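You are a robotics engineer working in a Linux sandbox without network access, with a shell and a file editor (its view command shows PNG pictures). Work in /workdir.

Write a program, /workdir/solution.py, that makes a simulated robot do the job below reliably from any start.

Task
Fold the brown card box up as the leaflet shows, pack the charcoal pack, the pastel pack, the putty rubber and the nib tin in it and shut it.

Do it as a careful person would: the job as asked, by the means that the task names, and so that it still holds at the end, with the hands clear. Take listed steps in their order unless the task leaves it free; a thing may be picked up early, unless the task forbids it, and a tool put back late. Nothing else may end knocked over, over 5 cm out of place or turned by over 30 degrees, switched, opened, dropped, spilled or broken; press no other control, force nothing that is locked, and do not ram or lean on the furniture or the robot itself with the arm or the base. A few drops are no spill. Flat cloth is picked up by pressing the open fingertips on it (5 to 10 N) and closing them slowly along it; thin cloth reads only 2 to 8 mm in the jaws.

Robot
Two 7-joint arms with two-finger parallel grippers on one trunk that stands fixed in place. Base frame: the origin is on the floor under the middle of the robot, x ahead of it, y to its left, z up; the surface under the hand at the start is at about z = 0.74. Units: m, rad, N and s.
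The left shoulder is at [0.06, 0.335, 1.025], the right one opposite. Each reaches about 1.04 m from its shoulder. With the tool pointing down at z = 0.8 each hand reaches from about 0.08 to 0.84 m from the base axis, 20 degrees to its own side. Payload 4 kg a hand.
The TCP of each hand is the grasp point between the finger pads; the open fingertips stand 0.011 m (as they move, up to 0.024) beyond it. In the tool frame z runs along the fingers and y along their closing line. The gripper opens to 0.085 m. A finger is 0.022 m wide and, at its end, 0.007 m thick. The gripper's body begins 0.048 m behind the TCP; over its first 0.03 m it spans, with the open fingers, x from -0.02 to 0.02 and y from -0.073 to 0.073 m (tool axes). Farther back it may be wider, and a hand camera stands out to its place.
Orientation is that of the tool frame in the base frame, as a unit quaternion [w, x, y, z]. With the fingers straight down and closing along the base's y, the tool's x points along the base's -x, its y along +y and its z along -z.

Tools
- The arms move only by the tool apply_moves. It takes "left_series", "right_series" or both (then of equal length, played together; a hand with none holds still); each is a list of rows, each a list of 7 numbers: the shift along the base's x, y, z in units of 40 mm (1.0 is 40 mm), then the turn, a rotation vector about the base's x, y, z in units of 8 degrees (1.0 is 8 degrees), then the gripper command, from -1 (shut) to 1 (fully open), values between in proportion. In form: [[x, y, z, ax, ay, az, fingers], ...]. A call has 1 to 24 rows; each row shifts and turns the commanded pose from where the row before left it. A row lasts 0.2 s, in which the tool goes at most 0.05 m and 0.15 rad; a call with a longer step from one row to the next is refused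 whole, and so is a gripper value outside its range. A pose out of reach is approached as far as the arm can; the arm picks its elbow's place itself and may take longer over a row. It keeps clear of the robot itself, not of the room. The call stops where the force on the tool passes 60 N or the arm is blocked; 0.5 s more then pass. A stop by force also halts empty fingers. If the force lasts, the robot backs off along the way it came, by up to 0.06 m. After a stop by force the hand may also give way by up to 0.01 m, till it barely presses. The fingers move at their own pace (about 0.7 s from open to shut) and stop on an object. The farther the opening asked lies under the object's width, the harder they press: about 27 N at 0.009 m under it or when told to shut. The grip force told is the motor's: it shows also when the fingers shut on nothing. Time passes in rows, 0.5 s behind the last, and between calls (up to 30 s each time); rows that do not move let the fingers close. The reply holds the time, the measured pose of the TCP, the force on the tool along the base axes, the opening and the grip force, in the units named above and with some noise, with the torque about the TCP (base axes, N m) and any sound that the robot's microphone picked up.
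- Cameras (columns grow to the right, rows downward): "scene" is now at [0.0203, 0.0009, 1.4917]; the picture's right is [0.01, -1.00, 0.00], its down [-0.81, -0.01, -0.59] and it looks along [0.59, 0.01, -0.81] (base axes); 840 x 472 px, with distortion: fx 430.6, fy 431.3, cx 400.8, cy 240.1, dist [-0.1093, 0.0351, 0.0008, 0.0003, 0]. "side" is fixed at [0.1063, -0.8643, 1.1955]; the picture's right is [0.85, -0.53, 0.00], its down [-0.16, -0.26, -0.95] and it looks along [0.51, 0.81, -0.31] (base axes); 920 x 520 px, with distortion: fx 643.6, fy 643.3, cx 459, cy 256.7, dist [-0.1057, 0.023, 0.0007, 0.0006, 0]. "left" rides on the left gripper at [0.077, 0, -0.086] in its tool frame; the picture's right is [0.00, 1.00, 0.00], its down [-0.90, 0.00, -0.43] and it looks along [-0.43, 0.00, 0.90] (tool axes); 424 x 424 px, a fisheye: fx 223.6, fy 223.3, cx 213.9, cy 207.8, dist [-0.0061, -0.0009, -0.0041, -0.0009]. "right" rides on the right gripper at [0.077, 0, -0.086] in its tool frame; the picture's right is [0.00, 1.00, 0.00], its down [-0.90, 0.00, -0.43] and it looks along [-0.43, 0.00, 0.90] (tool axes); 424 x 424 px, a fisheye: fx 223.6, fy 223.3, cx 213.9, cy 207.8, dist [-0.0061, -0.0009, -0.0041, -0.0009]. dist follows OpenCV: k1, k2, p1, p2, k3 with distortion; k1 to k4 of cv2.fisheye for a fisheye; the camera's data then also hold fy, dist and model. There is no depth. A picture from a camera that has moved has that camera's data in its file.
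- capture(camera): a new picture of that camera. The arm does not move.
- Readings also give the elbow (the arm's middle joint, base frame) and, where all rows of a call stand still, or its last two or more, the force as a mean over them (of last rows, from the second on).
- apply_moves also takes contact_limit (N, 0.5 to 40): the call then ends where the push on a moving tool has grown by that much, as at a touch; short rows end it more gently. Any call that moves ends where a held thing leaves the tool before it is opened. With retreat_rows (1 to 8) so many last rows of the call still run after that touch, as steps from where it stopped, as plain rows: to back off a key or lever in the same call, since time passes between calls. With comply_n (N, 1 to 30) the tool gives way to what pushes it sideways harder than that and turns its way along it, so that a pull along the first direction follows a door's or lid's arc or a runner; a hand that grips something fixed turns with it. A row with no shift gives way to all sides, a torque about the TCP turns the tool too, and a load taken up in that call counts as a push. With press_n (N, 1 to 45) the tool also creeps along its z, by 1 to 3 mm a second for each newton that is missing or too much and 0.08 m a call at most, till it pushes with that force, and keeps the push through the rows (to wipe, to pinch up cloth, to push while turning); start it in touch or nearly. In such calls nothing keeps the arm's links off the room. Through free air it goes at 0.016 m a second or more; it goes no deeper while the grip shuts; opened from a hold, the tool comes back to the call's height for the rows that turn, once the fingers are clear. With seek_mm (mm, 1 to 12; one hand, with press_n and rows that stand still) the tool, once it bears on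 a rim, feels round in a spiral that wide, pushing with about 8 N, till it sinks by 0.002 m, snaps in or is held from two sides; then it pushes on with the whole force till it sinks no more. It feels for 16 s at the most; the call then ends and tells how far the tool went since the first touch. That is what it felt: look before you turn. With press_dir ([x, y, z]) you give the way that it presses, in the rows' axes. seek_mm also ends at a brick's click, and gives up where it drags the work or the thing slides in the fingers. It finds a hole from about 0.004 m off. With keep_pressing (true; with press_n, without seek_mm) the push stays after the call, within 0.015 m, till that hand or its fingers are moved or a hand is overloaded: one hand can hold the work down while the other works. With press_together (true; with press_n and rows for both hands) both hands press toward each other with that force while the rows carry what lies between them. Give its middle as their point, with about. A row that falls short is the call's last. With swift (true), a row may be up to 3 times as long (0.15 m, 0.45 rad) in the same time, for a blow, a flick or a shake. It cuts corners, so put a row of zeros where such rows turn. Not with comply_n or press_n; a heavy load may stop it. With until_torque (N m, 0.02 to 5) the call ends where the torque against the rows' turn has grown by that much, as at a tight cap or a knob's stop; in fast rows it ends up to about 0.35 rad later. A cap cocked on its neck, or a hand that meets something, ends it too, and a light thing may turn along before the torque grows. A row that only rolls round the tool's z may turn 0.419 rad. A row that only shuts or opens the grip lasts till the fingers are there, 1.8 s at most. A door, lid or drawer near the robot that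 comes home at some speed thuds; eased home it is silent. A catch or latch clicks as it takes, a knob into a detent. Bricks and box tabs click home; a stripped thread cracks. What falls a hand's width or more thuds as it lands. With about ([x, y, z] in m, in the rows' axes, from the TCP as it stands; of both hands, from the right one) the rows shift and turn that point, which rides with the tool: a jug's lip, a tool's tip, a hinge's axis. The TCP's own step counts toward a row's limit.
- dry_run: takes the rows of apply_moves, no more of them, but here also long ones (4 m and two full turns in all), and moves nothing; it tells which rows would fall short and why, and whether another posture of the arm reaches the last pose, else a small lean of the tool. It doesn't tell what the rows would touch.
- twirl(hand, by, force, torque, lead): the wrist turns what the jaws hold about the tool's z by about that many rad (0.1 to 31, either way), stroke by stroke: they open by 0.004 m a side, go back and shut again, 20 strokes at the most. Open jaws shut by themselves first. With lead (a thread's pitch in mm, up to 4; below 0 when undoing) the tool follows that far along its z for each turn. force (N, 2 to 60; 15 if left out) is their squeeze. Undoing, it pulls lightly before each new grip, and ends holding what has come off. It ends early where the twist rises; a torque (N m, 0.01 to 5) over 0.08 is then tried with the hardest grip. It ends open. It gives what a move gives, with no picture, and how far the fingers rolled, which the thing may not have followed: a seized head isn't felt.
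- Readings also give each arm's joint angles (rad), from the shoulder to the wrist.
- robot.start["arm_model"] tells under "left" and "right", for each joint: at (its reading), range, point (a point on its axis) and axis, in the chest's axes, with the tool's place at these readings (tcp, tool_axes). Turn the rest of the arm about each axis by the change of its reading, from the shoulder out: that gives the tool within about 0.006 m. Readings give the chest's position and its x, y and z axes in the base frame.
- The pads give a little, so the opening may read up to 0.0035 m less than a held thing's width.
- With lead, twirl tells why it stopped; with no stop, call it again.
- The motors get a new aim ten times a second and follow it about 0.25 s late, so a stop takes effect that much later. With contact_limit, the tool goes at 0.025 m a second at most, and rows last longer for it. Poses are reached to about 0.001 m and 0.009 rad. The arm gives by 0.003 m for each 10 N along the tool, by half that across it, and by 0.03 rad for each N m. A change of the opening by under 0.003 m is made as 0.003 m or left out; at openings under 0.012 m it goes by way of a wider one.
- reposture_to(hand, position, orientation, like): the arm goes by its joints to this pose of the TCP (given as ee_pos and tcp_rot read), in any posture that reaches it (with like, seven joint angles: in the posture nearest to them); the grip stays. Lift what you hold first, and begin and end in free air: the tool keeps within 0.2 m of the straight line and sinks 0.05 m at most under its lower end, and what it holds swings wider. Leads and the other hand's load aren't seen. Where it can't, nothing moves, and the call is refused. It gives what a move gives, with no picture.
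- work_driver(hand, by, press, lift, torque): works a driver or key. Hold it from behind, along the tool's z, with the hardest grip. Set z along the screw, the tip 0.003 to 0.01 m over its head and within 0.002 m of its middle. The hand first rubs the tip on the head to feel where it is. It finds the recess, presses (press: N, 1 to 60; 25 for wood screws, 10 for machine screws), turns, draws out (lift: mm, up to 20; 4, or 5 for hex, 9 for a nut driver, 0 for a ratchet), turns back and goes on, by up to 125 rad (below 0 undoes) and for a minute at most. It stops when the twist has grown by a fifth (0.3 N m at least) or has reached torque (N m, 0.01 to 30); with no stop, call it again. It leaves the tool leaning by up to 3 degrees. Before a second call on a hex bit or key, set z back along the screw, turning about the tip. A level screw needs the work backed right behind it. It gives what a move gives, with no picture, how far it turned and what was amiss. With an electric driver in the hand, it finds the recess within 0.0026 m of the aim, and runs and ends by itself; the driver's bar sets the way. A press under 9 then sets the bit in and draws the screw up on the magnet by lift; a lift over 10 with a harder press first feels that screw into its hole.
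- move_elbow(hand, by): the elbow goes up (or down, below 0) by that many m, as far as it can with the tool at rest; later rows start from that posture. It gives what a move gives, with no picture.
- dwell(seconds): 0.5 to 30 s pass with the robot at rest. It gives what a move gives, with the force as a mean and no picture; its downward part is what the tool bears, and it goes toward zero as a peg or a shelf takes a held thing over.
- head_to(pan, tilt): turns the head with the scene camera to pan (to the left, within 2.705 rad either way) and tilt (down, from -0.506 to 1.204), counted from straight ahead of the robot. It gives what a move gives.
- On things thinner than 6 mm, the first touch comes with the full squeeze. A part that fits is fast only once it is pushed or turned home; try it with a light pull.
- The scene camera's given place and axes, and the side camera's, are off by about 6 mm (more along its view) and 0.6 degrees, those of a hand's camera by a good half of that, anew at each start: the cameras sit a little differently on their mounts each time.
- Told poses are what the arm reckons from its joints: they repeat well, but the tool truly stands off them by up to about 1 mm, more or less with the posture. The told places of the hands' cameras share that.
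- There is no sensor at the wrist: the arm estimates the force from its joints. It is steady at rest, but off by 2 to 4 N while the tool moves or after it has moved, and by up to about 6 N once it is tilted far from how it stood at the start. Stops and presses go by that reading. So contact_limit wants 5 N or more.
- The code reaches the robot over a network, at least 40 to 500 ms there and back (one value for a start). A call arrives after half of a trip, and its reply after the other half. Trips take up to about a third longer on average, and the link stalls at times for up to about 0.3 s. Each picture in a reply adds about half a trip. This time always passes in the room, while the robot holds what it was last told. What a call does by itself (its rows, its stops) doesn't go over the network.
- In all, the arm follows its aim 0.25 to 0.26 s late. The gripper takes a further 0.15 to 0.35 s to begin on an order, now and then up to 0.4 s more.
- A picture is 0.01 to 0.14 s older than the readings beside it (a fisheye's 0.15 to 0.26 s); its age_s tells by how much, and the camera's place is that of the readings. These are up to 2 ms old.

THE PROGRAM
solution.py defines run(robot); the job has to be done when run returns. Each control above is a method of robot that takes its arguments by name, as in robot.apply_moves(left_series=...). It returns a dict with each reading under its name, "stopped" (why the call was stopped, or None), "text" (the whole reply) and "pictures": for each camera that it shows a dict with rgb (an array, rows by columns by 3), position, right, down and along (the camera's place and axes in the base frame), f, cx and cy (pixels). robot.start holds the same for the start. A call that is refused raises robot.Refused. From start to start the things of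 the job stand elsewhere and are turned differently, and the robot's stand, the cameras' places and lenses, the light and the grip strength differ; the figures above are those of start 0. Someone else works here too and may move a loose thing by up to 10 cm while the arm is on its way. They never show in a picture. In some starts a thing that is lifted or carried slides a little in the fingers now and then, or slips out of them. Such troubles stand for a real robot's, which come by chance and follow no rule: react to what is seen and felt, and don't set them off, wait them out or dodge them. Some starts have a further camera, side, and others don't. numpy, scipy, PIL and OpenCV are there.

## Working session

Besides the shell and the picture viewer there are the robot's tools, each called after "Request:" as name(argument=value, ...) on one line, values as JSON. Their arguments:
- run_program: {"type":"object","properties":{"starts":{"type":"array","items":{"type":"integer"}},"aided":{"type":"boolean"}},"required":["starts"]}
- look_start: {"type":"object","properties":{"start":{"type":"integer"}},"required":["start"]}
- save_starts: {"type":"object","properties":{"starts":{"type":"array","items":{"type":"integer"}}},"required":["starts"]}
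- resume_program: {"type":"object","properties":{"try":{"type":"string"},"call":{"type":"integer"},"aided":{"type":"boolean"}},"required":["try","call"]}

Start 0 reads:
clock: 0.0
left_ee_pos: [0.4291, 0.167, 1.0557]
left_tcp_rot: [0.0, -0.002, 1.0, 0.0]
left_contact_force: [0.0, 0.0, 0.0]
left_wrist_torque: [0.0, 0.0, 0.0]
left_width: 0.0853
left_grasp_force: 0.0
left_joint angles: [-0.07, 0.293, -0.646, 1.543, 0.18, 1.363, 2.545]
left_elbow: [0.178, 0.345, 1.429]
right_ee_pos: [0.5572, -0.3072, 0.9774]
right_tcp_rot: [0.0, -0.001, 1.0, -0.001]
right_contact_force: [0.0, 0.0, 0.0]
right_wrist_torque: [0.0, 0.0, 0.0]
right_width: 0.0853
right_grasp_force: 0.0
right_joint angles: [-0.56, 0.806, -1.222, 1.391, 0.754, 1.45, 2.505]
right_elbow: [0.3089, -0.4967, 1.3201]
chest position: [0.0, -0.0001, 1.0247]
chest axes: [[1.0, 0.0, 0.0], [0.0, 1.0, 0.0], [0.0, 0.0, 1.0]]
head pan, tilt: [0.01, 0.946]
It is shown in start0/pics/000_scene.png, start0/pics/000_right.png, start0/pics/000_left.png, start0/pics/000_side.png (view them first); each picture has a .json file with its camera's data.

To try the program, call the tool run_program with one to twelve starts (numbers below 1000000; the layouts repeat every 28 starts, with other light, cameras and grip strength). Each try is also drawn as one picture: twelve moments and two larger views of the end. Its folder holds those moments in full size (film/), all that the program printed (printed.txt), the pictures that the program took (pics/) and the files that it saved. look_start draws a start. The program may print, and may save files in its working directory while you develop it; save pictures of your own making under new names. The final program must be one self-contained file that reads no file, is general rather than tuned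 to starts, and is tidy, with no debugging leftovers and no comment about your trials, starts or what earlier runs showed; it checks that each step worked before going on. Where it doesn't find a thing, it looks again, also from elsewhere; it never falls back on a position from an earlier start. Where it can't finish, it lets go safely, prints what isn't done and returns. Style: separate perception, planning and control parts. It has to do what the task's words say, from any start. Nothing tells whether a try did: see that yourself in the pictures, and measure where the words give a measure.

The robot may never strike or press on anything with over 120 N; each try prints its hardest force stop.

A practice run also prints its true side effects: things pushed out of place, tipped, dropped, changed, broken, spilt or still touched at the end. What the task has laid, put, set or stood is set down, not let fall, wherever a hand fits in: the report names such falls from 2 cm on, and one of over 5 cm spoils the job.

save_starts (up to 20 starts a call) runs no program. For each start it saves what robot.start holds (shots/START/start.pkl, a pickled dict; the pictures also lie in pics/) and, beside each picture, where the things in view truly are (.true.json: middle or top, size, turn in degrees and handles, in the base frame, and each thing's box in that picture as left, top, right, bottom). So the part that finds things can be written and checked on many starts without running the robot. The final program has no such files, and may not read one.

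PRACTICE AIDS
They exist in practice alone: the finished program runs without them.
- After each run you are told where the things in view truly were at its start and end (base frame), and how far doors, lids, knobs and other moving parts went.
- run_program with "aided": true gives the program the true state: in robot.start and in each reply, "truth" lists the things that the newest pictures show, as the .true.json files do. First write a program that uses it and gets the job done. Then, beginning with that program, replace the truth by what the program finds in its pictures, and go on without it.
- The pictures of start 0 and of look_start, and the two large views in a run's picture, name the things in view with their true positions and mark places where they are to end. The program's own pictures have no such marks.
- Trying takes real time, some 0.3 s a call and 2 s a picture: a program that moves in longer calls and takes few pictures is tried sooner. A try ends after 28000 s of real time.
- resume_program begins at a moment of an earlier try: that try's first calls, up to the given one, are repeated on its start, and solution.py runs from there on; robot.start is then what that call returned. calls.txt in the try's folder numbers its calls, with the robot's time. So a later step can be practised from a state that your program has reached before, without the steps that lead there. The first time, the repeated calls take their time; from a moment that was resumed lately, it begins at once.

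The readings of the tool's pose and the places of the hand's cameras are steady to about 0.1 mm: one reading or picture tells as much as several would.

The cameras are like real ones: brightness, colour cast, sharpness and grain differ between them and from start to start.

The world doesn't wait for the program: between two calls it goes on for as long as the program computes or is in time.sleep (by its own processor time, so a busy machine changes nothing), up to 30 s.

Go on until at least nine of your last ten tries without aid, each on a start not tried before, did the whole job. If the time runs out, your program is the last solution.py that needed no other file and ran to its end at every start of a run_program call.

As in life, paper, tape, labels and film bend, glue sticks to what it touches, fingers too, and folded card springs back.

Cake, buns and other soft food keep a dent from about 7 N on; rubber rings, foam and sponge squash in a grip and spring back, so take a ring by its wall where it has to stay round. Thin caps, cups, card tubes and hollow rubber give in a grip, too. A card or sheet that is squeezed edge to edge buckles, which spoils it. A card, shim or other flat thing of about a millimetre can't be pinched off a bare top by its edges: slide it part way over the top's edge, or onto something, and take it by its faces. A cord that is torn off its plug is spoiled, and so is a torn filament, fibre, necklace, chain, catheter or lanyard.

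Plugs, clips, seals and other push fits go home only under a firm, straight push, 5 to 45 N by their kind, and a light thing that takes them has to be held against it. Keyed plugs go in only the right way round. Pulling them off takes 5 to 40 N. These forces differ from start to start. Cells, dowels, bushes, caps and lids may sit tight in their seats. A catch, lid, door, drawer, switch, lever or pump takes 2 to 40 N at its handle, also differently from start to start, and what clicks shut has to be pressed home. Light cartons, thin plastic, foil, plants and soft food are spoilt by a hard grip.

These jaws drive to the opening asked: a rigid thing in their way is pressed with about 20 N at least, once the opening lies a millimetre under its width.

```bash
cd /workdir; ls -laR . | head -60; cat start0/pics/*.json; nproc; free -g; python3 -V
```

```text
.:
total 16
drwxr-xr-x  4 agent agent 4096 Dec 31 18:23 .
drwxr-xr-x 22 root  root  4096 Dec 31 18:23 ..
drwxr-xr-x  2 agent agent 4096 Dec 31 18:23 pics
drwxr-xr-x  3 agent agent 4096 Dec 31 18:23 start0

./pics:
total 8
drwxr-xr-x 2 agent agent 4096 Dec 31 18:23 .
drwxr-xr-x 4 agent agent 4096 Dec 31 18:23 ..

./start0:
total 12
drwxr-xr-x 3 agent agent 4096 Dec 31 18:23 .
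drwxr-xr-x 4 agent agent 4096 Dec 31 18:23 ..
drwxr-xr-x 2 agent agent 4096 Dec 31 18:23 pics

./start0/pics:
total 1680
drwxr-xr-x 2 agent agent   4096 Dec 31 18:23 .
drwxr-xr-x 3 agent agent   4096 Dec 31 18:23 ..
-rw-r--r-- 1 agent agent    273 Jan  1  1970 000_left.json
-rw-r--r-- 1 agent agent 273771 Jan  1  1970 000_left.png
-rw-r--r-- 1 agent agent    276 Jan  1  1970 000_right.json
-rw-r--r-- 1 agent agent 270082 Jan  1  1970 000_right.png
-rw-r--r-- 1 agent agent    275 Jan  1  1970 000_scene.json
-rw-r--r-- 1 agent agent 590295 Jan  1  1970 000_scene.png
-rw-r--r-- 1 agent agent    275 Jan  1  1970 000_side.json
-rw-r--r-- 1 agent agent 555266 Jan  1  1970 000_side.png
{"position": [0.3514, 0.167, 1.1434], "right": [-0.0037, 1.0, 0.0007], "down": [0.9032, 0.0031, 0.4292], "along": [0.4291, 0.0022, -0.9032], "f": 223.6, "cx": 213.9, "cy": 207.8, "fy": 223.3, "dist": [-0.0061, -0.0009, -0.0041, -0.0009], "model": "fisheye", "age_s": 0.198}{"position": [0.481, -0.3067, 1.0631], "right": [-0.0015, 1.0, -0.0009], "down": [0.9031, 0.0017, 0.4295], "along": [0.4295, -0.0002, -0.9031], "f": 223.6, "cx": 213.9, "cy": 207.8, "fy": 223.3, "dist": [-0.0061, -0.0009, -0.0041, -0.0009], "model": "fisheye", "age_s": 0.208}{"position": [0.0203, 0.0009, 1.4917], "right": [0.011, -0.9999, 0.0], "down": [-0.8109, -0.0089, -0.5851], "along": [0.5851, 0.0064, -0.8109], "f": 430.6, "cx": 400.8, "cy": 240.1, "fy": 431.3, "dist": [-0.1093, 0.0351, 0.0008, 0.0003, 0], "model": "radial", "age_s": 0.025}{"position": [0.1063, -0.8643, 1.1955], "right": [0.8475, -0.5308, 0.0], "down": [-0.162, -0.2587, -0.9523], "along": [0.5055, 0.8071, -0.3052], "f": 643.6, "cx": 459.0, "cy": 256.7, "fy": 643.3, "dist": [-0.1057, 0.023, 0.0007, 0.0006, 0], "model": "radial", "age_s": 0.068}2
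               total        used        free      shared  buff/cache   available
Mem:               3           0           3           0           0           3
Swap:              0           0           0
Python 3.13.15
```

View /workdir/start0/pics/000_scene.png

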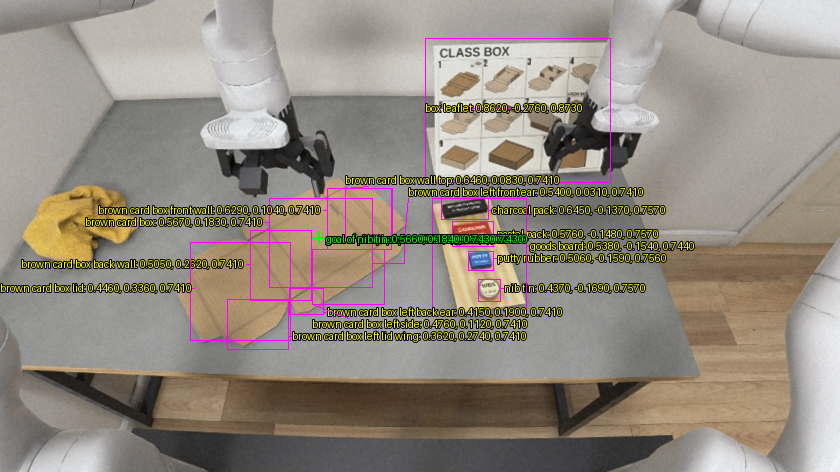

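View /workdir/start0/pics/000_right.png

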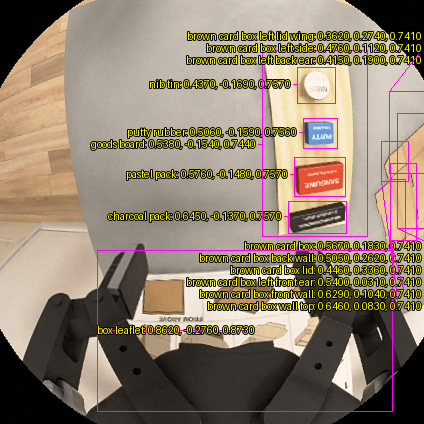

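View /workdir/start0/pics/000_left.png

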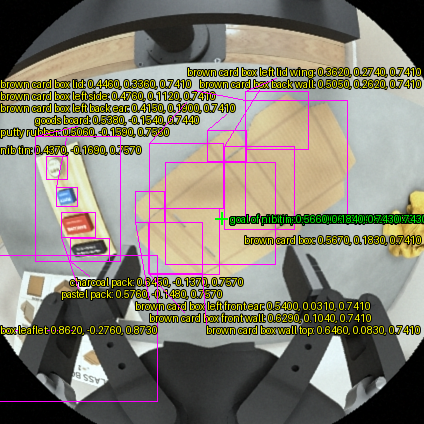

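View /workdir/start0/pics/000_side.png

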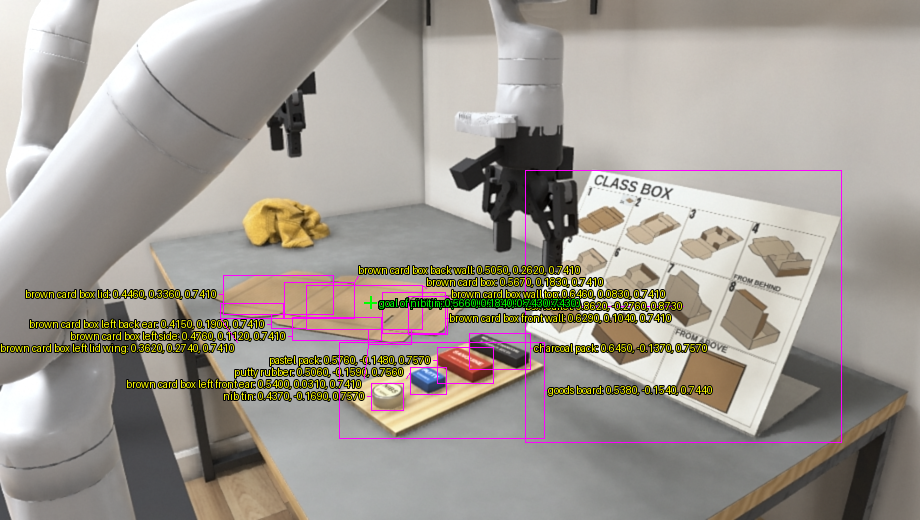

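Request:
save_starts(starts=[0,1,2,3,4,5,6,7,8,9,10,11,12,13,14,15,16,17,18,19])

```text
shots/0: start.pkl, pics/000_scene.true.json, pics/000_right.true.json, pics/000_left.true.json, pics/000_side.true.json
shots/1: start.pkl, pics/000_scene.true.json, pics/000_right.true.json, pics/000_left.true.json, pics/000_side.true.json
shots/2: start.pkl, pics/000_scene.true.json, pics/000_right.true.json, pics/000_left.true.json, pics/000_side.true.json
shots/3: start.pkl, pics/000_scene.true.json, pics/000_right.true.json, pics/000_left.true.json, pics/000_side.true.json
shots/4: start.pkl, pics/000_scene.true.json, pics/000_right.true.json, pics/000_left.true.json, pics/000_side.true.json
shots/5: start.pkl, pics/000_scene.true.json, pics/000_right.true.json, pics/000_left.true.json, pics/000_side.true.json
shots/6: start.pkl, pics/000_scene.true.json, pics/000_right.true.json, pics/000_left.true.json, pics/000_side.true.json
shots/7: start.pkl, pics/000_scene.true.json, pics/000_right.true.json, pics/000_left.true.json, pics/000_side.true.json
shots/8: start.pkl, pics/000_scene.true.json, pics/000_right.true.json, pics/000_left.true.json, pics/000_side.true.json
shots/9: start.pkl, pics/000_scene.true.json, pics/000_right.true.json, pics/000_left.true.json, pics/000_side.true.json
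shots/10: start.pkl, pics/000_scene.true.json, pics/000_right.true.json, pics/000_left.true.json, pics/000_side.true.json
shots/11: start.pkl, pics/000_scene.true.json, pics/000_right.true.json, pics/000_left.true.json, pics/000_side.true.json
shots/12: start.pkl, pics/000_scene.true.json, pics/000_right.true.json, pics/000_left.true.json, pics/000_side.true.json
shots/13: start.pkl, pics/000_scene.true.json, pics/000_right.true.json, pics/000_left.true.json, pics/000_side.true.json
shots/14: start.pkl, pics/000_scene.true.json, pics/000_right.true.json, pics/000_left.true.json, pics/000_side.true.json
shots/15: start.pkl, pics/000_scene.true.json, pics/000_right.true.json, pics/000_left.true.json, pics/000_side.true.json
shots/16: start.pkl, pics/000_scene.true.json, pics/000_right.true.json, pics/000_left.true.json, pics/000_side.true.json
shots/17: start.pkl, pics/000_scene.true.json, pics/000_right.true.json, pics/000_left.true.json, pics/000_side.true.json
shots/18: start.pkl, pics/000_scene.true.json, pics/000_right.true.json, pics/000_left.true.json, pics/000_side.true.json
shots/19: start.pkl, pics/000_scene.true.json, pics/000_right.true.json, pics/000_left.true.json, pics/000_side.true.json
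```

Request:
save_starts(starts=[20,21,22,23,24,25,26,27])

```text
shots/20: start.pkl, pics/000_scene.true.json, pics/000_right.true.json, pics/000_left.true.json, pics/000_side.true.json
shots/21: start.pkl, pics/000_scene.true.json, pics/000_right.true.json, pics/000_left.true.json, pics/000_side.true.json
shots/22: start.pkl, pics/000_scene.true.json, pics/000_right.true.json, pics/000_left.true.json, pics/000_side.true.json
shots/23: start.pkl, pics/000_scene.true.json, pics/000_right.true.json, pics/000_left.true.json, pics/000_side.true.json
shots/24: start.pkl, pics/000_scene.true.json, pics/000_right.true.json, pics/000_left.true.json, pics/000_side.true.json
shots/25: start.pkl, pics/000_scene.true.json, pics/000_right.true.json, pics/000_left.true.json, pics/000_side.true.json
shots/26: start.pkl, pics/000_scene.true.json, pics/000_right.true.json, pics/000_left.true.json, pics/000_side.true.json
shots/27: start.pkl, pics/000_scene.true.json, pics/000_right.true.json, pics/000_left.true.json, pics/000_side.true.json
```

```bash
cd /workdir; ls; ls -R shots/0; cat shots/0/pics/*scene.true.json; pip list 2>/dev/null
```

```text
pics
shots
start0
shots/0:
pics
start.pkl

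shots/0/pics:
000_left.json
000_left.png
000_left.true.json
000_right.json
000_right.png
000_right.true.json
000_scene.json
000_scene.png
000_scene.true.json
000_side.json
000_side.png
000_side.true.json
{"time_s": 0.0, "things": [{"name": "brown card box", "centre": [0.567, 0.183, 0.741], "size": [0.183, 0.153, 0.003], "yaw": 38.0, "tilt": 0, "foot_top_z": [0.74, 0.743], "box": [269, 198, 372, 287]}, {"name": "charcoal pack", "centre": [0.645, -0.137, 0.757], "size": [0.1, 0.03, 0.018], "yaw": -78.0, "tilt": 0, "foot_top_z": [0.748, 0.766], "box": [441, 198, 488, 219]}, {"name": "brown card box inside", "top": [0.566, 0.184, 0.743], "size": [0.156, 0.116], "yaw": 38.0}, {"name": "pastel pack", "centre": [0.576, -0.148, 0.757], "size": [0.078, 0.042, 0.018], "yaw": -80.0, "tilt": 0, "foot_top_z": [0.748, 0.766], "box": [452, 221, 493, 246]}, {"name": "putty rubber", "centre": [0.506, -0.159, 0.756], "size": [0.042, 0.032, 0.017], "yaw": -82.0, "tilt": 0, "foot_top_z": [0.748, 0.765], "box": [468, 251, 493, 270]}, {"name": "nib tin", "centre": [0.437, -0.169, 0.757], "size": [0.043, 0.043, 0.018], "yaw": -81.0, "tilt": 0, "foot_top_z": [0.748, 0.766], "box": [478, 279, 500, 301]}, {"name": "goods board", "centre": [0.538, -0.154, 0.744], "size": [0.136, 0.276, 0.008], "yaw": -81.0, "tilt": 0, "foot_top_z": [0.74, 0.748], "box": [432, 198, 526, 315]}, {"name": "brown card box left back ear", "centre": [0.415, 0.19, 0.741], "handles": [[0.41, 0.212, 0.741]], "moves": "turns", "axis": [0.79, 0.62, 0.0], "pivot": [0.431, 0.169, 0.741], "now": 0.0, "shut_open": [90.0, 0.0], "box": [289, 288, 323, 314]}, {"name": "brown card box left side", "centre": [0.476, 0.112, 0.741], "moves": "turns", "axis": [-0.62, 0.79, 0.0], "pivot": [0.495, 0.126, 0.741], "now": 0.0, "shut_open": [90.0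, 0.0], "box": [312, 249, 384, 304]}, {"name": "box leaflet", "centre": [0.862, -0.276, 0.873], "size": [0.42, 0.193, 0.265], "yaw": -85.0, "tilt": 0, "foot_top_z": [0.74, 1.005], "box": [425, 38, 610, 182]}, {"name": "brown card box back wall", "centre": [0.505, 0.262, 0.741], "moves": "turns", "axis": [0.79, 0.62, 0.0], "pivot": [0.519, 0.243, 0.741], "now": -0.0, "shut_open": [90.0, 0.0], "box": [250, 230, 311, 300]}, {"name": "brown card box left lid wing", "centre": [0.362, 0.274, 0.741], "handles": [[0.345, 0.274, 0.741]], "moves": "turns", "axis": [-0.62, 0.79, 0.0], "pivot": [0.378, 0.282, 0.741], "now": 0.0, "shut_open": [90.0, 0.0], "box": [227, 299, 288, 349]}, {"name": "brown card box lid", "centre": [0.446, 0.336, 0.741], "moves": "turns", "axis": [0.79, 0.62, 0.0], "pivot": [0.49, 0.28, 0.741], "now": 0.0, "shut_open": [90.0, 0.0], "box": [190, 242, 290, 340]}, {"name": "brown card box left front ear", "centre": [0.54, 0.031, 0.741], "handles": [[0.561, 0.019, 0.741]], "moves": "turns", "axis": [-0.79, -0.62, 0.0], "pivot": [0.521, 0.054, 0.741], "now": -0.0, "shut_open": [90.0, 0.0], "box": [372, 237, 404, 263]}, {"name": "brown card box front wall", "centre": [0.629, 0.104, 0.741], "moves": "turns", "axis": [-0.79, -0.62, 0.0], "pivot": [0.614, 0.123, 0.741], "now": -0.0, "shut_open": [90.0, 0.0], "box": [327, 188, 391, 249]}, {"name": "brown card box wall top", "centre": [0.646, 0.083, 0.741], "moves": "turns", "axis": [-0.79, -0.62, 0.0], "pivot": [0.643, 0.086, 0.741], "now": -0.0, "shut_open": [90.0, 0.0], "box": [345, 188, 392, 237]}]}
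```

```bash
cd /workdir; cat > show_truth.py <<'E'
import json,sys,glob,pickle
for s in range(28):
    th={}
    for f in glob.glob(f'shots/{s}/pics/*.true.json'):
        for t in json.load(open(f))['things']: th[t['name']]=t
    b=th['brown card box']
    st=pickle.load(open(f'shots/{s}/start.pkl','rb'))
    print(s,'box',b['centre'],b['size'],b['yaw'],'| board',th['goods board']['centre'],th['goods board']['yaw'],'| leaf',th['box leaflet']['centre'],th['box leaflet']['yaw'], list(st['pictures']), [n for n in th if not n.startswith('brown') and n not in('charcoal pack','pastel pack','putty rubber','nib tin','goods board','box leaflet')])
E
python3 show_truth.py; python3 -c "
import pickle
st=pickle.load(open('shots/0/start.pkl','rb'))
for k,v in st.items():
    if k!='pictures': print(k,':',v)
print({k:(v if k!='rgb' else v.shape) for k,v in st['pictures']['scene'].items()})
"; pip list 2>/dev/null; python3 -c "import cv2,scipy,numpy;print(cv2.__version__,scipy.__version__,numpy.__version__)"
```

```text
0 box [0.567, 0.183, 0.741] [0.183, 0.153, 0.003] 38.0 | board [0.538, -0.154, 0.744] -81.0 | leaf [0.862, -0.276, 0.873] -85.0 ['scene', 'right', 'left', 'side'] []
stopped : None
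text : clock: 0.0
left_ee_pos: [0.4291, 0.167, 1.0557]
left_tcp_rot: [0.0, -0.002, 1.0, 0.0]
left_contact_force: [0.0, 0.0, 0.0]
left_wrist_torque: [0.0, 0.0, 0.0]
left_width: 0.0853
left_grasp_force: 0.0
left_joint angles: [-0.07, 0.293, -0.646, 1.543, 0.18, 1.363, 2.545]
left_elbow: [0.178, 0.345, 1.429]
right_ee_pos: [0.5572, -0.3072, 0.9774]
right_tcp_rot: [0.0, -0.001, 1.0, -0.001]
right_contact_force: [0.0, 0.0, 0.0]
right_wrist_torque: [0.0, 0.0, 0.0]
right_width: 0.0853
right_grasp_force: 0.0
right_joint angles: [-0.56, 0.806, -1.222, 1.391, 0.754, 1.45, 2.505]
right_elbow: [0.3089, -0.4967, 1.3201]
chest position: [0.0, -0.0001, 1.0247]
chest axes: [[1.0, 0.0, 0.0], [0.0, 1.0, 0.0], [0.0, 0.0, 1.0]]
head pan, tilt: [0.01, 0.946]
clock : 0.0
left_ee_pos : [0.4291, 0.167, 1.0557]
left_tcp_rot : [0.0, -0.002, 1.0, 0.0]
left_contact_force : [0.0, 0.0, 0.0]
left_wrist_torque : [0.0, 0.0, 0.0]
left_width : 0.0853
left_grasp_force : 0.0
left_joint angles : [-0.07, 0.293, -0.646, 1.543, 0.18, 1.363, 2.545]
left_elbow : [0.178, 0.345, 1.429]
right_ee_pos : [0.5572, -0.3072, 0.9774]
right_tcp_rot : [0.0, -0.001, 1.0, -0.001]
right_contact_force : [0.0, 0.0, 0.0]
right_wrist_torque : [0.0, 0.0, 0.0]
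right_width : 0.0853
right_grasp_force : 0.0
right_joint angles : [-0.56, 0.806, -1.222, 1.391, 0.754, 1.45, 2.505]
right_elbow : [0.3089, -0.4967, 1.3201]
chest position : [0.0, -0.0001, 1.0247]
chest axes : [[1.0, 0.0, 0.0], [0.0, 1.0, 0.0], [0.0, 0.0, 1.0]]
head pan, tilt : [0.01, 0.946]
arm_model : {'left': {'at': [-0.06912, 0.29409, -0.64664, 1.54374, 0.17994, 1.36397, 2.54434], 'range': [[-3.05433, 3.05433], [-2.19911, 2.19911], [-3.05433, 3.05433], [0.03491, 2.53073], [-3.05433, 3.05433], [-2.04204, 2.04204], [-3.05433, 3.05433]], 'point': [[0.06, 0.33, -0.1284], [0.0596, 0.3354, 0.0], [0.12, 0.3459, 0.2014], [0.1775, 0.3448, 0.4038], [0.3433, 0.2254, 0.3621], [0.4291, 0.1672, 0.3404], [0.4291, 0.1671, 0.1729]], 'axis': [[0.0, 0.0, -1.0], [-0.0691, 0.9976, 0.0], [0.2891, 0.02, 0.9571], [0.5201, 0.8361, -0.1746], [0.8112, -0.5475, -0.2053], [0.5595, 0.8288, 0.0005], [0.0004, 0.0004, -1.0]], 'slides': [False, False, False, False, False, False, False], 'tcp': [0.4291, 0.1672, 0.0309], 'tool_axes': [[-1.0, -0.0034, -0.0004], [-0.0034, 1.0, 0.0004], [0.0004, 0.0004, -1.0]]}, 'right': {'at': [-0.55955, 0.80721, -1.22173, 1.39155, 0.75398, 1.45089, 2.50402], 'range': [[-3.05433, 3.05433], [-2.19911, 2.19911], [-3.05433, 3.05433], [0.03491, 2.53073], [-3.05433, 3.05433], [-2.04204, 2.04204], [-3.05433, 3.05433]], 'point': [[0.06, -0.33, -0.1284], [0.0571, -0.3346, 0.0], [0.1826, -0.4206, 0.1455], [0.309, -0.4972, 0.2953], [0.4728, -0.3699, 0.2747], [0.5571, -0.307, 0.262], [0.5571, -0.307, 0.0945]], 'axis': [[0.0, 0.0, 1.0], [0.5308, 0.8475, 0.0], [-0.6122, 0.3834, -0.6915], [-0.3692, 0.6347, 0.6788], [-0.7971, -0.5918, 0.1198], [-0.5962, 0.8029, -0.001], [-0.0006, 0.0009, 1.0]], 'slides': [False, False, False, False, False, False, False], 'tcp': [0.5572, -0.3072, -0.0475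], 'tool_axes': [[-1.0, -0.0012, -0.0005], [-0.0012, 1.0, -0.0009], [0.0006, -0.0009, -1.0]]}}
{'position': array([2.0300e-02, 9.0000e-04, 1.4917e+00]), 'right': array([ 0.011 , -0.9999,  0.    ]), 'down': array([-0.8109, -0.0089, -0.5851]), 'along': array([ 0.5851,  0.0064, -0.8109]), 'f': 430.6, 'cx': 400.8, 'cy': 240.1, 'fy': 431.3, 'dist': array([-0.1093,  0.0351,  0.0008,  0.0003,  0.    ]), 'model': 'radial', 'age_s': 0.025, 'rgb': (472, 840, 3)}
4.12.0 1.16.1 2.3.5Traceback (most recent call last):
  File "/workdir/show_truth.py", line 8, in <module>
    print(s,'box',b['centre'],b['size'],b['yaw'],'| board',th['goods board']['centre'],th['goods board']['yaw'],'| leaf',th['box leaflet']['centre'],th['box leaflet']['yaw'], list(st['pictures']), [n for n in th if not n.startswith('brown') and n not in('charcoal pack','pastel pack','putty rubber','nib tin','goods board','box leaflet')])
                                                           ~~^^^^^^^^^^^^^^^
KeyError: 'goods board'
```

```bash
cd /workdir; python3 -c "
from PIL import Image
W=Image.new('RGB',(4*500,7*281))
for s in range(28):
    im=Image.open(f'shots/{s}/pics/000_scene.png').resize((500,281))
    W.paste(im,((s%4)*500,(s//4)*281))
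W.save('pics/all.png')
"
```

```text
(no output)
```

View /workdir/pics/all.png

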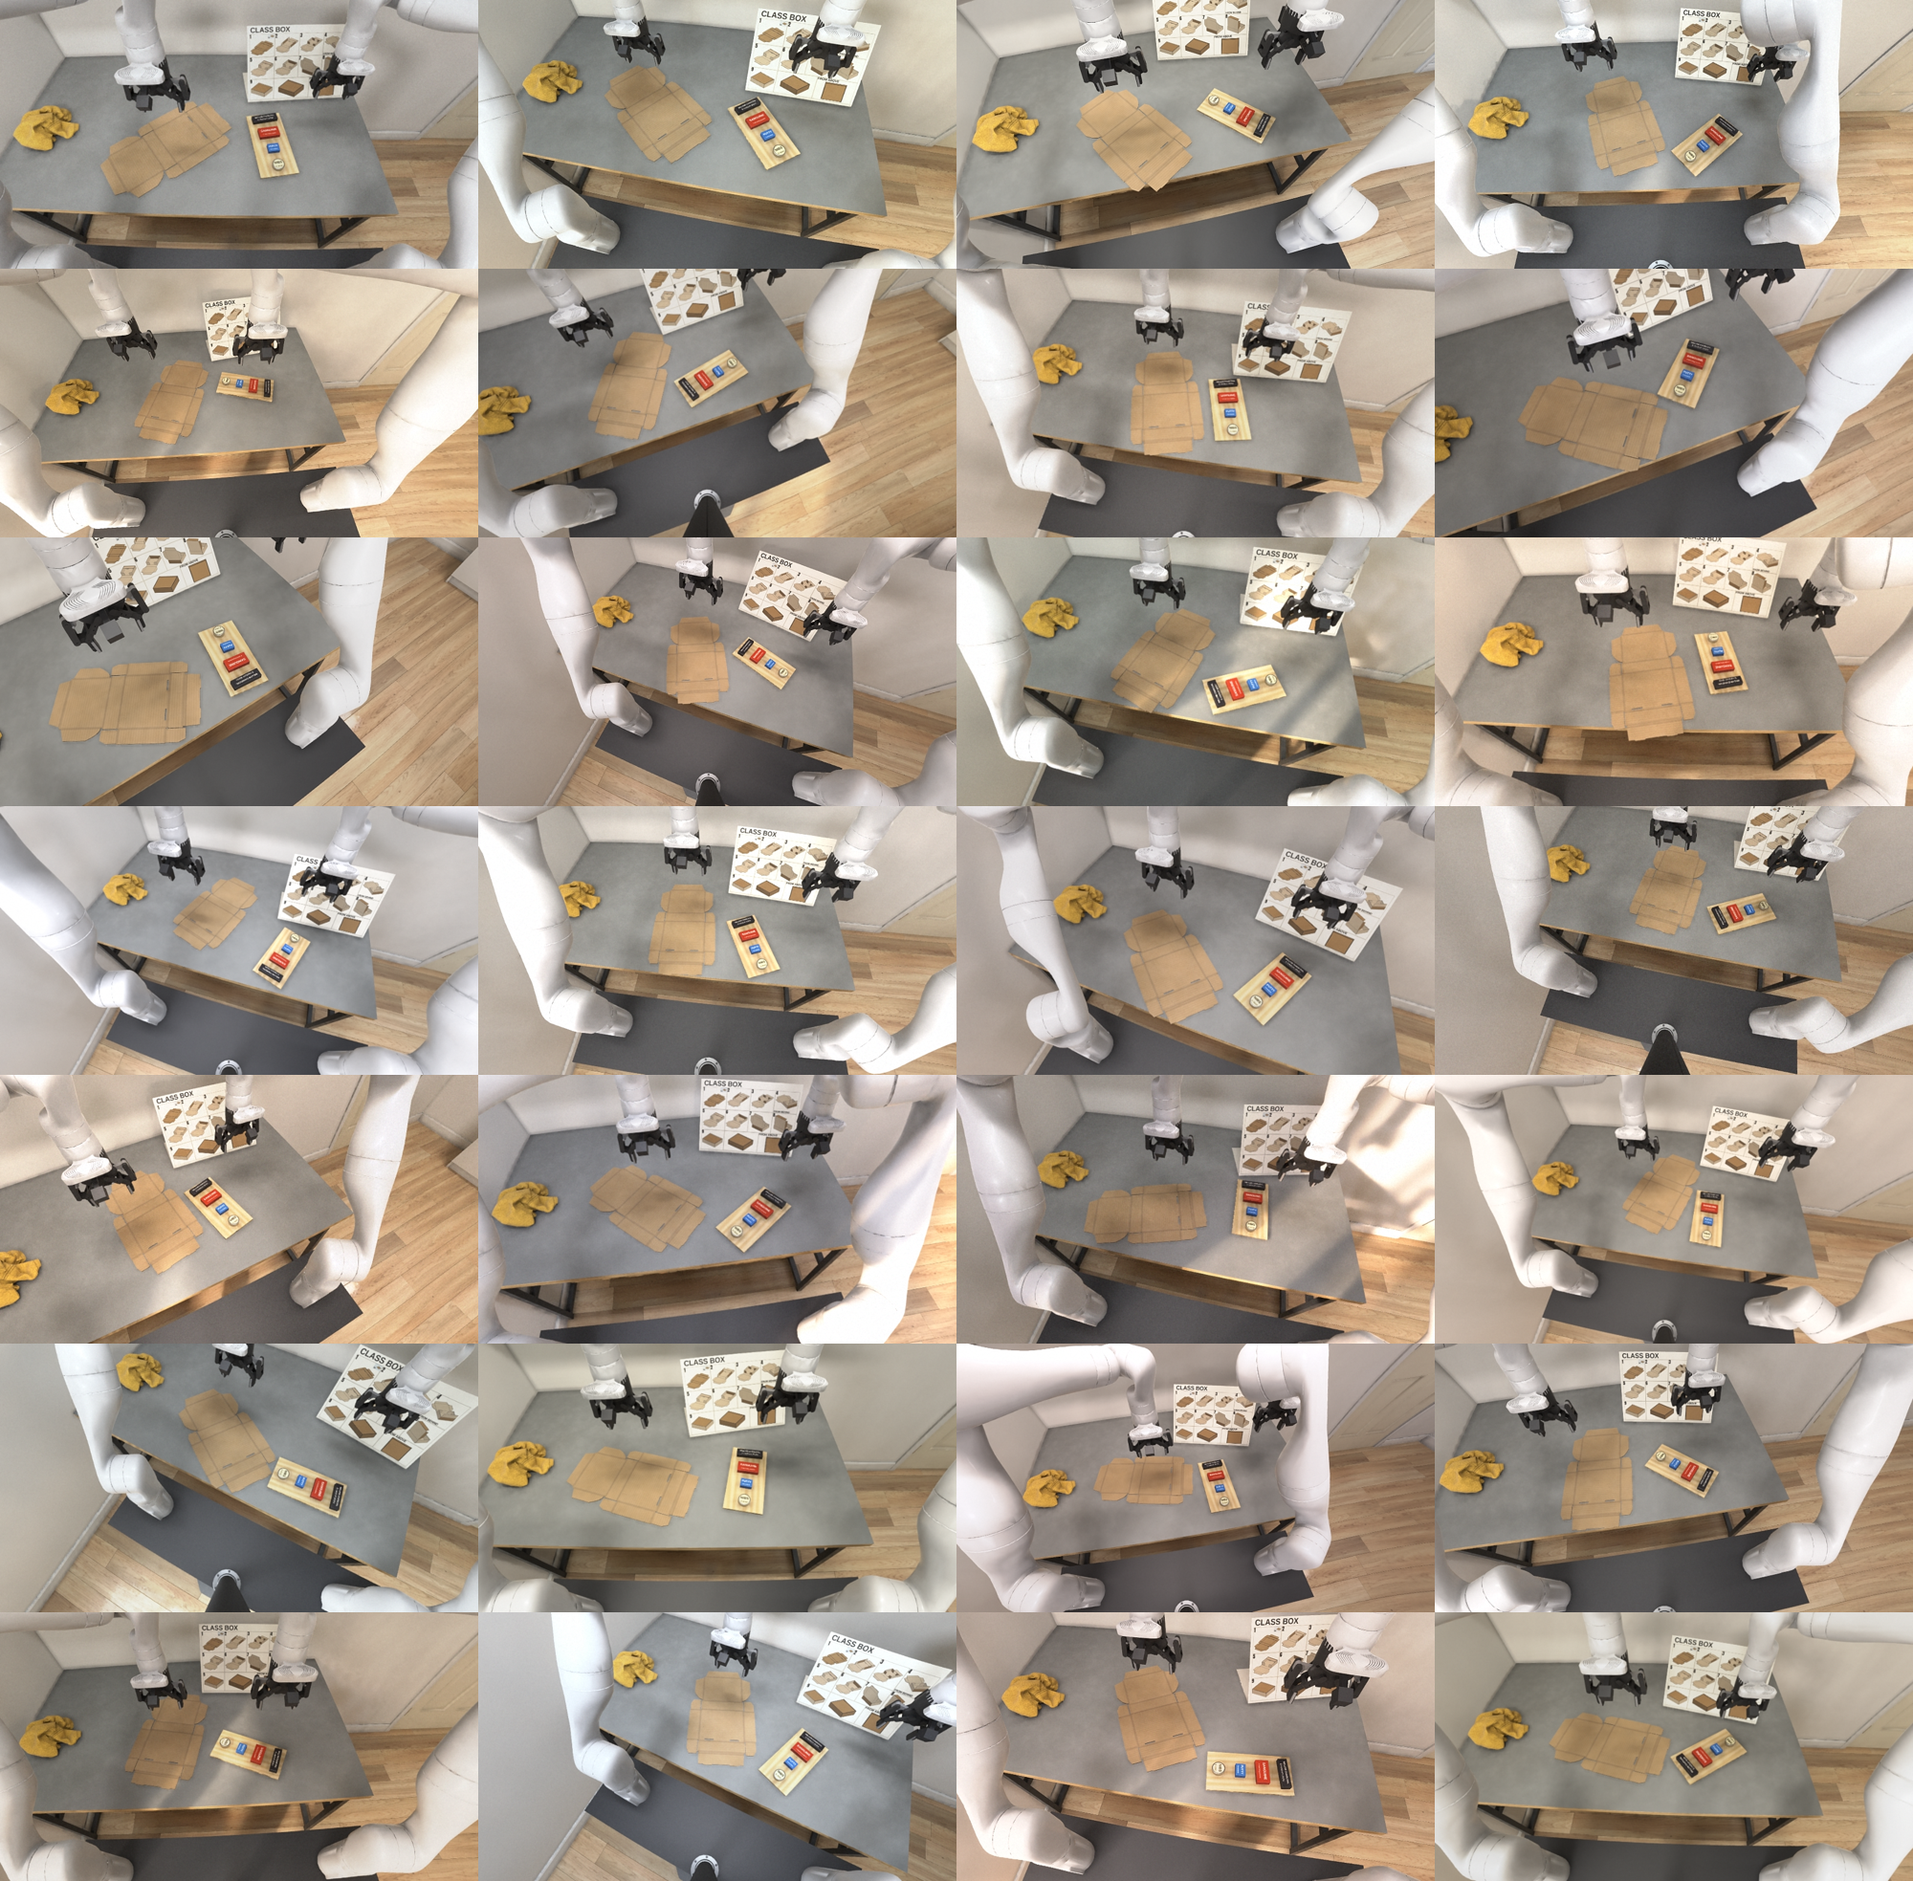

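```bash
cd /workdir; cat > show_truth.py <<'E'
import json,sys,glob,pickle
alln={}
for s in range(28):
    th={}
    for f in glob.glob(f'shots/{s}/pics/*.true.json'):
        for t in json.load(open(f))['things']: th[t['name']]=t
    b=th['brown card box']
    st=pickle.load(open(f'shots/{s}/start.pkl','rb'))
    g=lambda n:(th[n]['centre'][:2],th[n]['yaw']) if n in th else None
    print(s,'box',b['centre'],b['size'],b['yaw'],'| char',g('charcoal pack'),'tin',g('nib tin'),'| leaf',g('box leaflet'), len(st['pictures']))
    for n in th: alln.setdefault(n,[]).append(s)
for n in alln: print(n,len(alln[n]))
E
python3 show_truth.py
cat > solution.py <<'E'
import numpy as np
from scipy.spatial.transform import Rotation as R
def run(robot):
    s=robot.start
    def goto(hand,p,rot,cur):
        p0=np.array(cur[hand+'_ee_pos']); q=cur[hand+'_tcp_rot']; r0=R.from_quat([q[1],q[2],q[3],q[0]])
        d=np.array(p)-p0; rv=(rot*r0.inv()).as_rotvec()
        n=int(max(np.linalg.norm(d)/0.04,np.linalg.norm(rv)/0.12))+1
        rows=[list(d/n/0.04)+list(rv/n/np.radians(8))+[1]]*n
        return robot.apply_moves(**{hand+'_series':rows})
    down=R.from_quat([0,1,0,0])
    c=goto('right',[0.62,-0.27,0.97],R.from_euler('y',-30,degrees=True)*down,s)
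    print(c['text'], list(c['pictures']))
    c=goto('right',[0.70,-0.17,0.93],R.from_euler('y',-30,degrees=True)*down,c)
    c=goto('right',[0.70,-0.37,0.93],R.from_euler('y',-30,degrees=True)*down,c)
    c=goto('right',[0.70,-0.37,0.85],R.from_euler('y',-30,degrees=True)*down,c)
    c=goto('right',[0.70,-0.17,0.85],R.from_euler('y',-30,degrees=True)*down,c)
    c=goto('right',[0.4,-0.5,0.95],down,c)
    c=goto('left',[0.55,0.2,0.90],R.from_euler('y',20,degrees=True)*down,c)
    c=goto('left',[0.58,0.1,0.80],R.from_euler('y',20,degrees=True)*down,c)
    c=goto('left',[0.42,0.34,0.80],R.from_euler('y',20,degrees=True)*down,c)
    c=goto('left',[0.4,0.6,0.95],down,c)
    print(robot.head_to(pan=-0.3,tilt=0.65)['text'])
    robot.capture(camera='scene')
    robot.capture(camera='side')
    robot.head_to(pan=0.35,tilt=0.95)
    print(robot.capture(camera='scene')['text'])
E
```

```text
0 box [0.567, 0.183, 0.741] [0.183, 0.153, 0.003] 38.0 | char ([0.645, -0.137], -78.0) tin ([0.437, -0.169], -81.0) | leaf ([0.862, -0.276], -85.0) 4
1 box [0.501, 0.274, 0.741] [0.183, 0.153, 0.003] -40.0 | char ([0.595, -0.031], -51.0) tin ([0.424, -0.153], -54.0) | leaf None 4
2 box [0.474, 0.068, 0.741] [0.183, 0.153, 0.003] -56.0 | char ([0.443, -0.382], 137.0) tin ([0.595, -0.237], 134.0) | leaf None 4
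3 box [0.46, 0.129, 0.741] [0.183, 0.153, 0.003] -73.0 | char ([0.461, -0.291], -138.0) tin ([0.331, -0.126], -142.0) | leaf ([0.82, -0.319], -98.0) 4
4 box [0.503, 0.227, 0.741] [0.183, 0.153, 0.003] -105.0 | char ([0.567, -0.249], 168.0) tin ([0.624, -0.047], 164.0) | leaf None 4
5 box [0.428, 0.158, 0.741] [0.183, 0.153, 0.003] -118.0 | char ([0.353, -0.074], 17.0) tin ([0.403, -0.278], 14.0) | leaf None 4
6 box [0.395, 0.139, 0.741] [0.183, 0.153, 0.003] -76.0 | char ([0.549, -0.084], -76.0) tin ([0.343, -0.123], -79.0) | leaf ([0.722, -0.319], -86.0) 4
7 box [0.383, 0.016, 0.741] [0.183, 0.153, 0.003] -34.0 | char ([0.554, -0.386], -131.0) tin ([0.404, -0.239], -134.0) | leaf None 4
8 box [0.403, 0.019, 0.741] [0.183, 0.153, 0.003] -30.0 | char ([0.284, -0.287], 86.0) tin ([0.492, -0.315], 82.0) | leaf None 4
9 box [0.384, 0.215, 0.741] [0.183, 0.153, 0.003] -66.0 | char ([0.555, 0.027], -18.0) tin ([0.477, -0.168], -22.0) | leaf None 4
10 box [0.448, 0.204, 0.741] [0.183, 0.153, 0.003] -109.0 | char ([0.363, -0.029], 29.0) tin ([0.453, -0.219], 25.0) | leaf None 4
11 box [0.459, 0.068, 0.741] [0.183, 0.153, 0.003] -80.0 | char ([0.481, -0.203], 103.0) tin ([0.689, -0.169], 99.0) | leaf None 4
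12 box [0.55, 0.276, 0.741] [0.183, 0.153, 0.003] -110.0 | char ([0.334, -0.063], 72.0) tin ([0.53, -0.139], 69.0) | leaf ([0.732, -0.255], -89.0) 4
13 box [0.441, 0.159, 0.741] [0.183, 0.153, 0.003] -85.0 | char ([0.53, -0.096], -65.0) tin ([0.335, -0.174], -68.0) | leaf None 4
14 box [0.388, 0.213, 0.741] [0.183, 0.153, 0.003] -45.0 | char ([0.55, -0.192], -116.0) tin ([0.367, -0.088], -120.0) | leaf None 4
15 box [0.51, 0.106, 0.741] [0.183, 0.153, 0.003] -96.0 | char ([0.438, -0.133], 32.0) tin ([0.536, -0.318], 28.0) | leaf None 4
16 box [0.514, 0.025, 0.741] [0.183, 0.153, 0.003] -80.0 | char ([0.597, -0.196], -73.0) tin ([0.393, -0.244], -77.0) | leaf None 4
17 box [0.559, 0.111, 0.741] [0.183, 0.153, 0.003] -41.0 | char ([0.538, -0.341], -140.0) tin ([0.413, -0.172], -144.0) | leaf None 4
18 box [0.473, 0.219, 0.741] [0.183, 0.153, 0.003] 17.0 | char ([0.68, -0.141], -86.0) tin ([0.47, -0.141], -90.0) | leaf None 4
19 box [0.506, 0.115, 0.741] [0.183, 0.153, 0.003] -108.0 | char ([0.543, -0.136], -90.0) tin ([0.334, -0.124], -93.0) | leaf None 4
20 box [0.39, 0.221, 0.741] [0.183, 0.153, 0.003] -35.0 | char ([0.381, -0.219], -174.0) tin ([0.371, -0.009], -177.0) | leaf ([0.765, -0.257], -98.0) 4
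21 box [0.498, 0.216, 0.741] [0.183, 0.153, 0.003] -16.0 | char ([0.629, -0.173], -98.0) tin ([0.423, -0.133], -101.0) | leaf None 4
22 box [0.519, 0.054, 0.741] [0.183, 0.153, 0.003] -11.0 | char ([0.543, -0.231], -85.0) tin ([0.333, -0.235], -89.0) | leaf None 4
23 box [0.443, 0.19, 0.741] [0.183, 0.153, 0.003] -94.0 | char ([0.395, -0.236], 142.0) tin ([0.533, -0.078], 139.0) | leaf None 4
24 box [0.521, 0.224, 0.741] [0.183, 0.153, 0.003] -101.0 | char ([0.425, -0.207], 159.0) tin ([0.514, -0.016], 155.0) | leaf None 4
25 box [0.449, 0.175, 0.741] [0.183, 0.153, 0.003] -67.0 | char ([0.534, -0.184], -108.0) tin ([0.339, -0.106], -112.0) | leaf None 4
26 box [0.541, 0.206, 0.741] [0.183, 0.153, 0.003] -62.0 | char ([0.406, -0.234], -171.0) tin ([0.387, -0.025], -175.0) | leaf None 4
27 box [0.528, 0.18, 0.741] [0.183, 0.153, 0.003] -13.0 | char ([0.443, -0.073], 37.0) tin ([0.557, -0.249], 33.0) | leaf ([0.808, -0.197], -102.0) 4
brown card box 28
charcoal pack 28
brown card box inside 28
pastel pack 28
putty rubber 28
nib tin 28
goods board 19
brown card box left back ear 23
brown card box left side 26
box leaflet 6
brown card box back wall 28
brown card box left lid wing 11
brown card box lid 14
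brown card box left front ear 17
brown card box front wall 25
brown card box wall top 19
brown card box right back ear 22
brown card box right side 26
brown card box right lid wing 9
brown card box inner wall 15
brown card box right front ear 17
brown card box lid flap 3
```

Request:
run_program(starts=[0], aided=true)

```text
start 0: the program ran to its end; ended at 27 s after 15 calls; force stops 0; side effects: none; picture: runs/003_start0/film.png
truly, at the start (base frame, m): brown card box middle [0.567, 0.183, 0.741], turned 38.0 degrees; charcoal pack middle [0.645, -0.137, 0.757], turned -78.0 degrees; brown card box inside top [0.566, 0.184, 0.743], turned 38.0 degrees; pastel pack middle [0.576, -0.148, 0.757], turned -80.0 degrees; putty rubber middle [0.506, -0.159, 0.756], turned -82.0 degrees; nib tin middle [0.437, -0.169, 0.757], turned -81.0 degrees; goods board middle [0.538, -0.154, 0.744], turned -81.0 degrees; brown card box left back ear middle [0.415, 0.19, 0.741], turned to 0.0 degrees (shut 90.0, open 0.0); brown card box left side middle [0.476, 0.112, 0.741], turned to 0.0 degrees (shut 90.0, open 0.0); box leaflet middle [0.862, -0.276, 0.873], turned -85.0 degrees; brown card box back wall middle [0.505, 0.262, 0.741], turned to -0.0 degrees (shut 90.0, open 0.0); brown card box left lid wing middle [0.362, 0.274, 0.741], turned to 0.0 degrees (shut 90.0, open 0.0); brown card box lid middle [0.446, 0.336, 0.741], turned to 0.0 degrees (shut 90.0, open 0.0); brown card box left front ear middle [0.54, 0.031, 0.741], turned to -0.0 degrees (shut 90.0, open 0.0); brown card box front wall middle [0.629, 0.104, 0.741], turned to -0.0 degrees (shut 90.0, open 0.0); brown card box wall top middle [0.646, 0.083, 0.741], turned to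 -0.0 degrees (shut 90.0, open 0.0)
truly, at the end (base frame, m): brown card box middle [0.567, 0.183, 0.741], turned 38.0 degrees; charcoal pack middle [0.645, -0.137, 0.757], turned -78.0 degrees; brown card box inside top [0.566, 0.184, 0.743], turned 38.0 degrees; pastel pack middle [0.576, -0.148, 0.757], turned -80.0 degrees; putty rubber middle [0.506, -0.159, 0.756], turned -82.0 degrees; nib tin middle [0.437, -0.169, 0.757], turned -81.0 degrees; brown card box lid flap middle [0.39, 0.407, 0.741], turned to 0.0 degrees (shut 90.0, open 0.0); yellow t-shirt middle [0.582, 0.734, 0.775], its own corners (two of the hem, then the upper outer ends) [[0.557, 0.794, 0.741], [0.604, 0.743, 0.741], [0.57, 0.63, 0.742], [0.542, 0.71, 0.741]], the middle of its top edge [0.561, 0.718, 0.817], 17% lying open; brown card box right lid wing middle [0.526, 0.403, 0.741], turned to 0.0 degrees (shut 90.0, open 0.0); brown card box lid middle [0.446, 0.336, 0.741], turned to 0.0 degrees (shut 90.0, open 0.0); brown card box left lid wing middle [0.362, 0.274, 0.741], turned to 0.0 degrees (shut 90.0, open 0.0); brown card box right back ear middle [0.595, 0.332, 0.741], turned to 0.0 degrees (shut 90.0, open 0.0); brown card box back wall middle [0.505, 0.262, 0.741], turned to -0.0 degrees (shut 90.0, open 0.0); goods board middle [0.538, -0.154, 0.744], turned -81.0 degrees
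truly, parts that move: brown card box left back ear turns from 90 (shut) to 0 (open) degrees: 0 at the start, 0 to 0 on the way, 0 at the end; brown card box left side turns from 90 (shut) to 0 (open) degrees: 0 at the start, 0 to 0 on the way, 0 at the end; brown card box back wall turns from 90 (shut) to 0 (open) degrees: -0 at the start, -0 to -0 on the way, -0 at the end; brown card box left lid wing turns from 90 (shut) to 0 (open) degrees: 0 at the start, 0 to 0 on the way, 0 at the end; brown card box lid turns from 90 (shut) to 0 (open) degrees: 0 at the start, 0 to 0 on the way, 0 at the end; brown card box left front ear turns from 90 (shut) to 0 (open) degrees: -0 at the start, -0 to -0 on the way, -0 at the end; brown card box front wall turns from 90 (shut) to 0 (open) degrees: -0 at the start, -0 to -0 on the way, -0 at the end; brown card box wall top turns from 90 (shut) to 0 (open) degrees: -0 at the start, -0 to -0 on the way, -0 at the end
clock: 1.7
left_ee_pos: [0.4292, 0.167, 1.0556]
left_tcp_rot: [0.0, -0.002, 1.0, 0.0]
left_contact_force: [-0.5, -0.7, -0.1]
left_wrist_torque: [0.08, -0.08, -0.02]
left_width: 0.0853
left_grasp_force: 0.0
left_joint angles: [-0.068, 0.295, -0.646, 1.543, 0.18, 1.365, 2.545]
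left_elbow: [0.178, 0.345, 1.429]
right_ee_pos: [0.6198, -0.2697, 0.9695]
right_tcp_rot: [0.257, 0.0, 0.966, 0.0]
right_contact_force: [-2.3, -0.5, -0.9]
right_wrist_torque: [0.06, -0.32, -0.04]
right_width: 0.0853
right_grasp_force: 0.2
right_joint angles: [-0.578, 0.642, -1.134, 1.782, 1.134, 0.815, 2.091]
right_elbow: [0.2621, -0.473, 1.3652]
right joints allow a turn about the tool's z of: [6.283, -1.047]
chest position: [0.0, -0.0001, 1.0247]
chest axes: [[1.0, 0.0, 0.0], [0.0, 1.0, 0.0], [0.0, 0.0, 1.0]]
head pan, tilt: [0.01, 0.946] []
clock: 24.0
left_ee_pos: [0.4009, 0.599, 0.949]
left_tcp_rot: [0.0, -0.004, 1.0, 0.003]
left_contact_force: [-0.1, -1.8, 0.0]
left_wrist_torque: [0.24, -0.09, -0.07]
left_width: 0.0853
left_grasp_force: 0.0
left_joint angles: [-1.431, 0.871, -1.457, 1.67, 0.883, 1.422, 2.99]
left_elbow: [0.0941, 0.6461, 1.301]
right_ee_pos: [0.4007, -0.5004, 0.95]
right_tcp_rot: [-0.002, 0.0, 1.0, -0.002]
right_contact_force: [-2.2, -2.4, 0.3]
right_wrist_torque: [0.62, -0.26, 0.04]
right_width: 0.0853
right_grasp_force: 0.1
right_joint angles: [-1.326, 0.719, -1.424, 1.833, 0.75, 1.283, 2.827]
right_elbow: [0.116, -0.597, 1.3449]
chest position: [0.0, -0.0001, 1.0247]
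chest axes: [[1.0, 0.0, 0.0], [0.0, 1.0, 0.0], [0.0, 0.0, 1.0]]
head pan, tilt: [-0.3, 0.649]
taken
```

```bash
cd /workdir; ls -R runs/003_start0; cat runs/003_start0/calls.txt
python3 - <<'E'
import re
s=open('solution.py').read()
s=s.replace("        return robot.apply_moves(**{hand+'_series':rows})","        c=robot.apply_moves(**{hand+'_series':rows}); robot.capture(camera=hand); return c")
s+="""    import json
    for cam in ('scene',):
        print(json.dumps(robot.capture(camera=cam)['truth']))
"""
open('solution.py','w').write(s)
E
```

```text
runs/003_start0:
calls.txt
film
film.png
pics
printed.txt
solution.py

runs/003_start0/film:
00_0s.png
01_6s.png
02_6s.png
03_13s.png
04_13s.png
05_19s.png
06_19s.png
07_24s.png
08_24s.png
09_27s.png
10_27s.png
11_27s.png

runs/003_start0/pics:
000_left.json
000_left.png
000_right.json
000_right.png
000_scene.json
000_scene.png
000_side.json
000_side.png
015_scene.json
015_scene.png
016_side.json
016_side.png
018_scene.json
018_scene.png
1 1.7 s apply_moves
2 3.5 s apply_moves
3 5.5 s apply_moves
4 6.9 s apply_moves
5 9.5 s apply_moves
6 12.7 s apply_moves
7 15.2 s apply_moves
8 16.8 s apply_moves
9 19.2 s apply_moves
10 22.4 s apply_moves
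11 24.0 s head_to
12 24.3 s capture
13 24.7 s capture
14 26.6 s head_to
15 26.9 s capture
```

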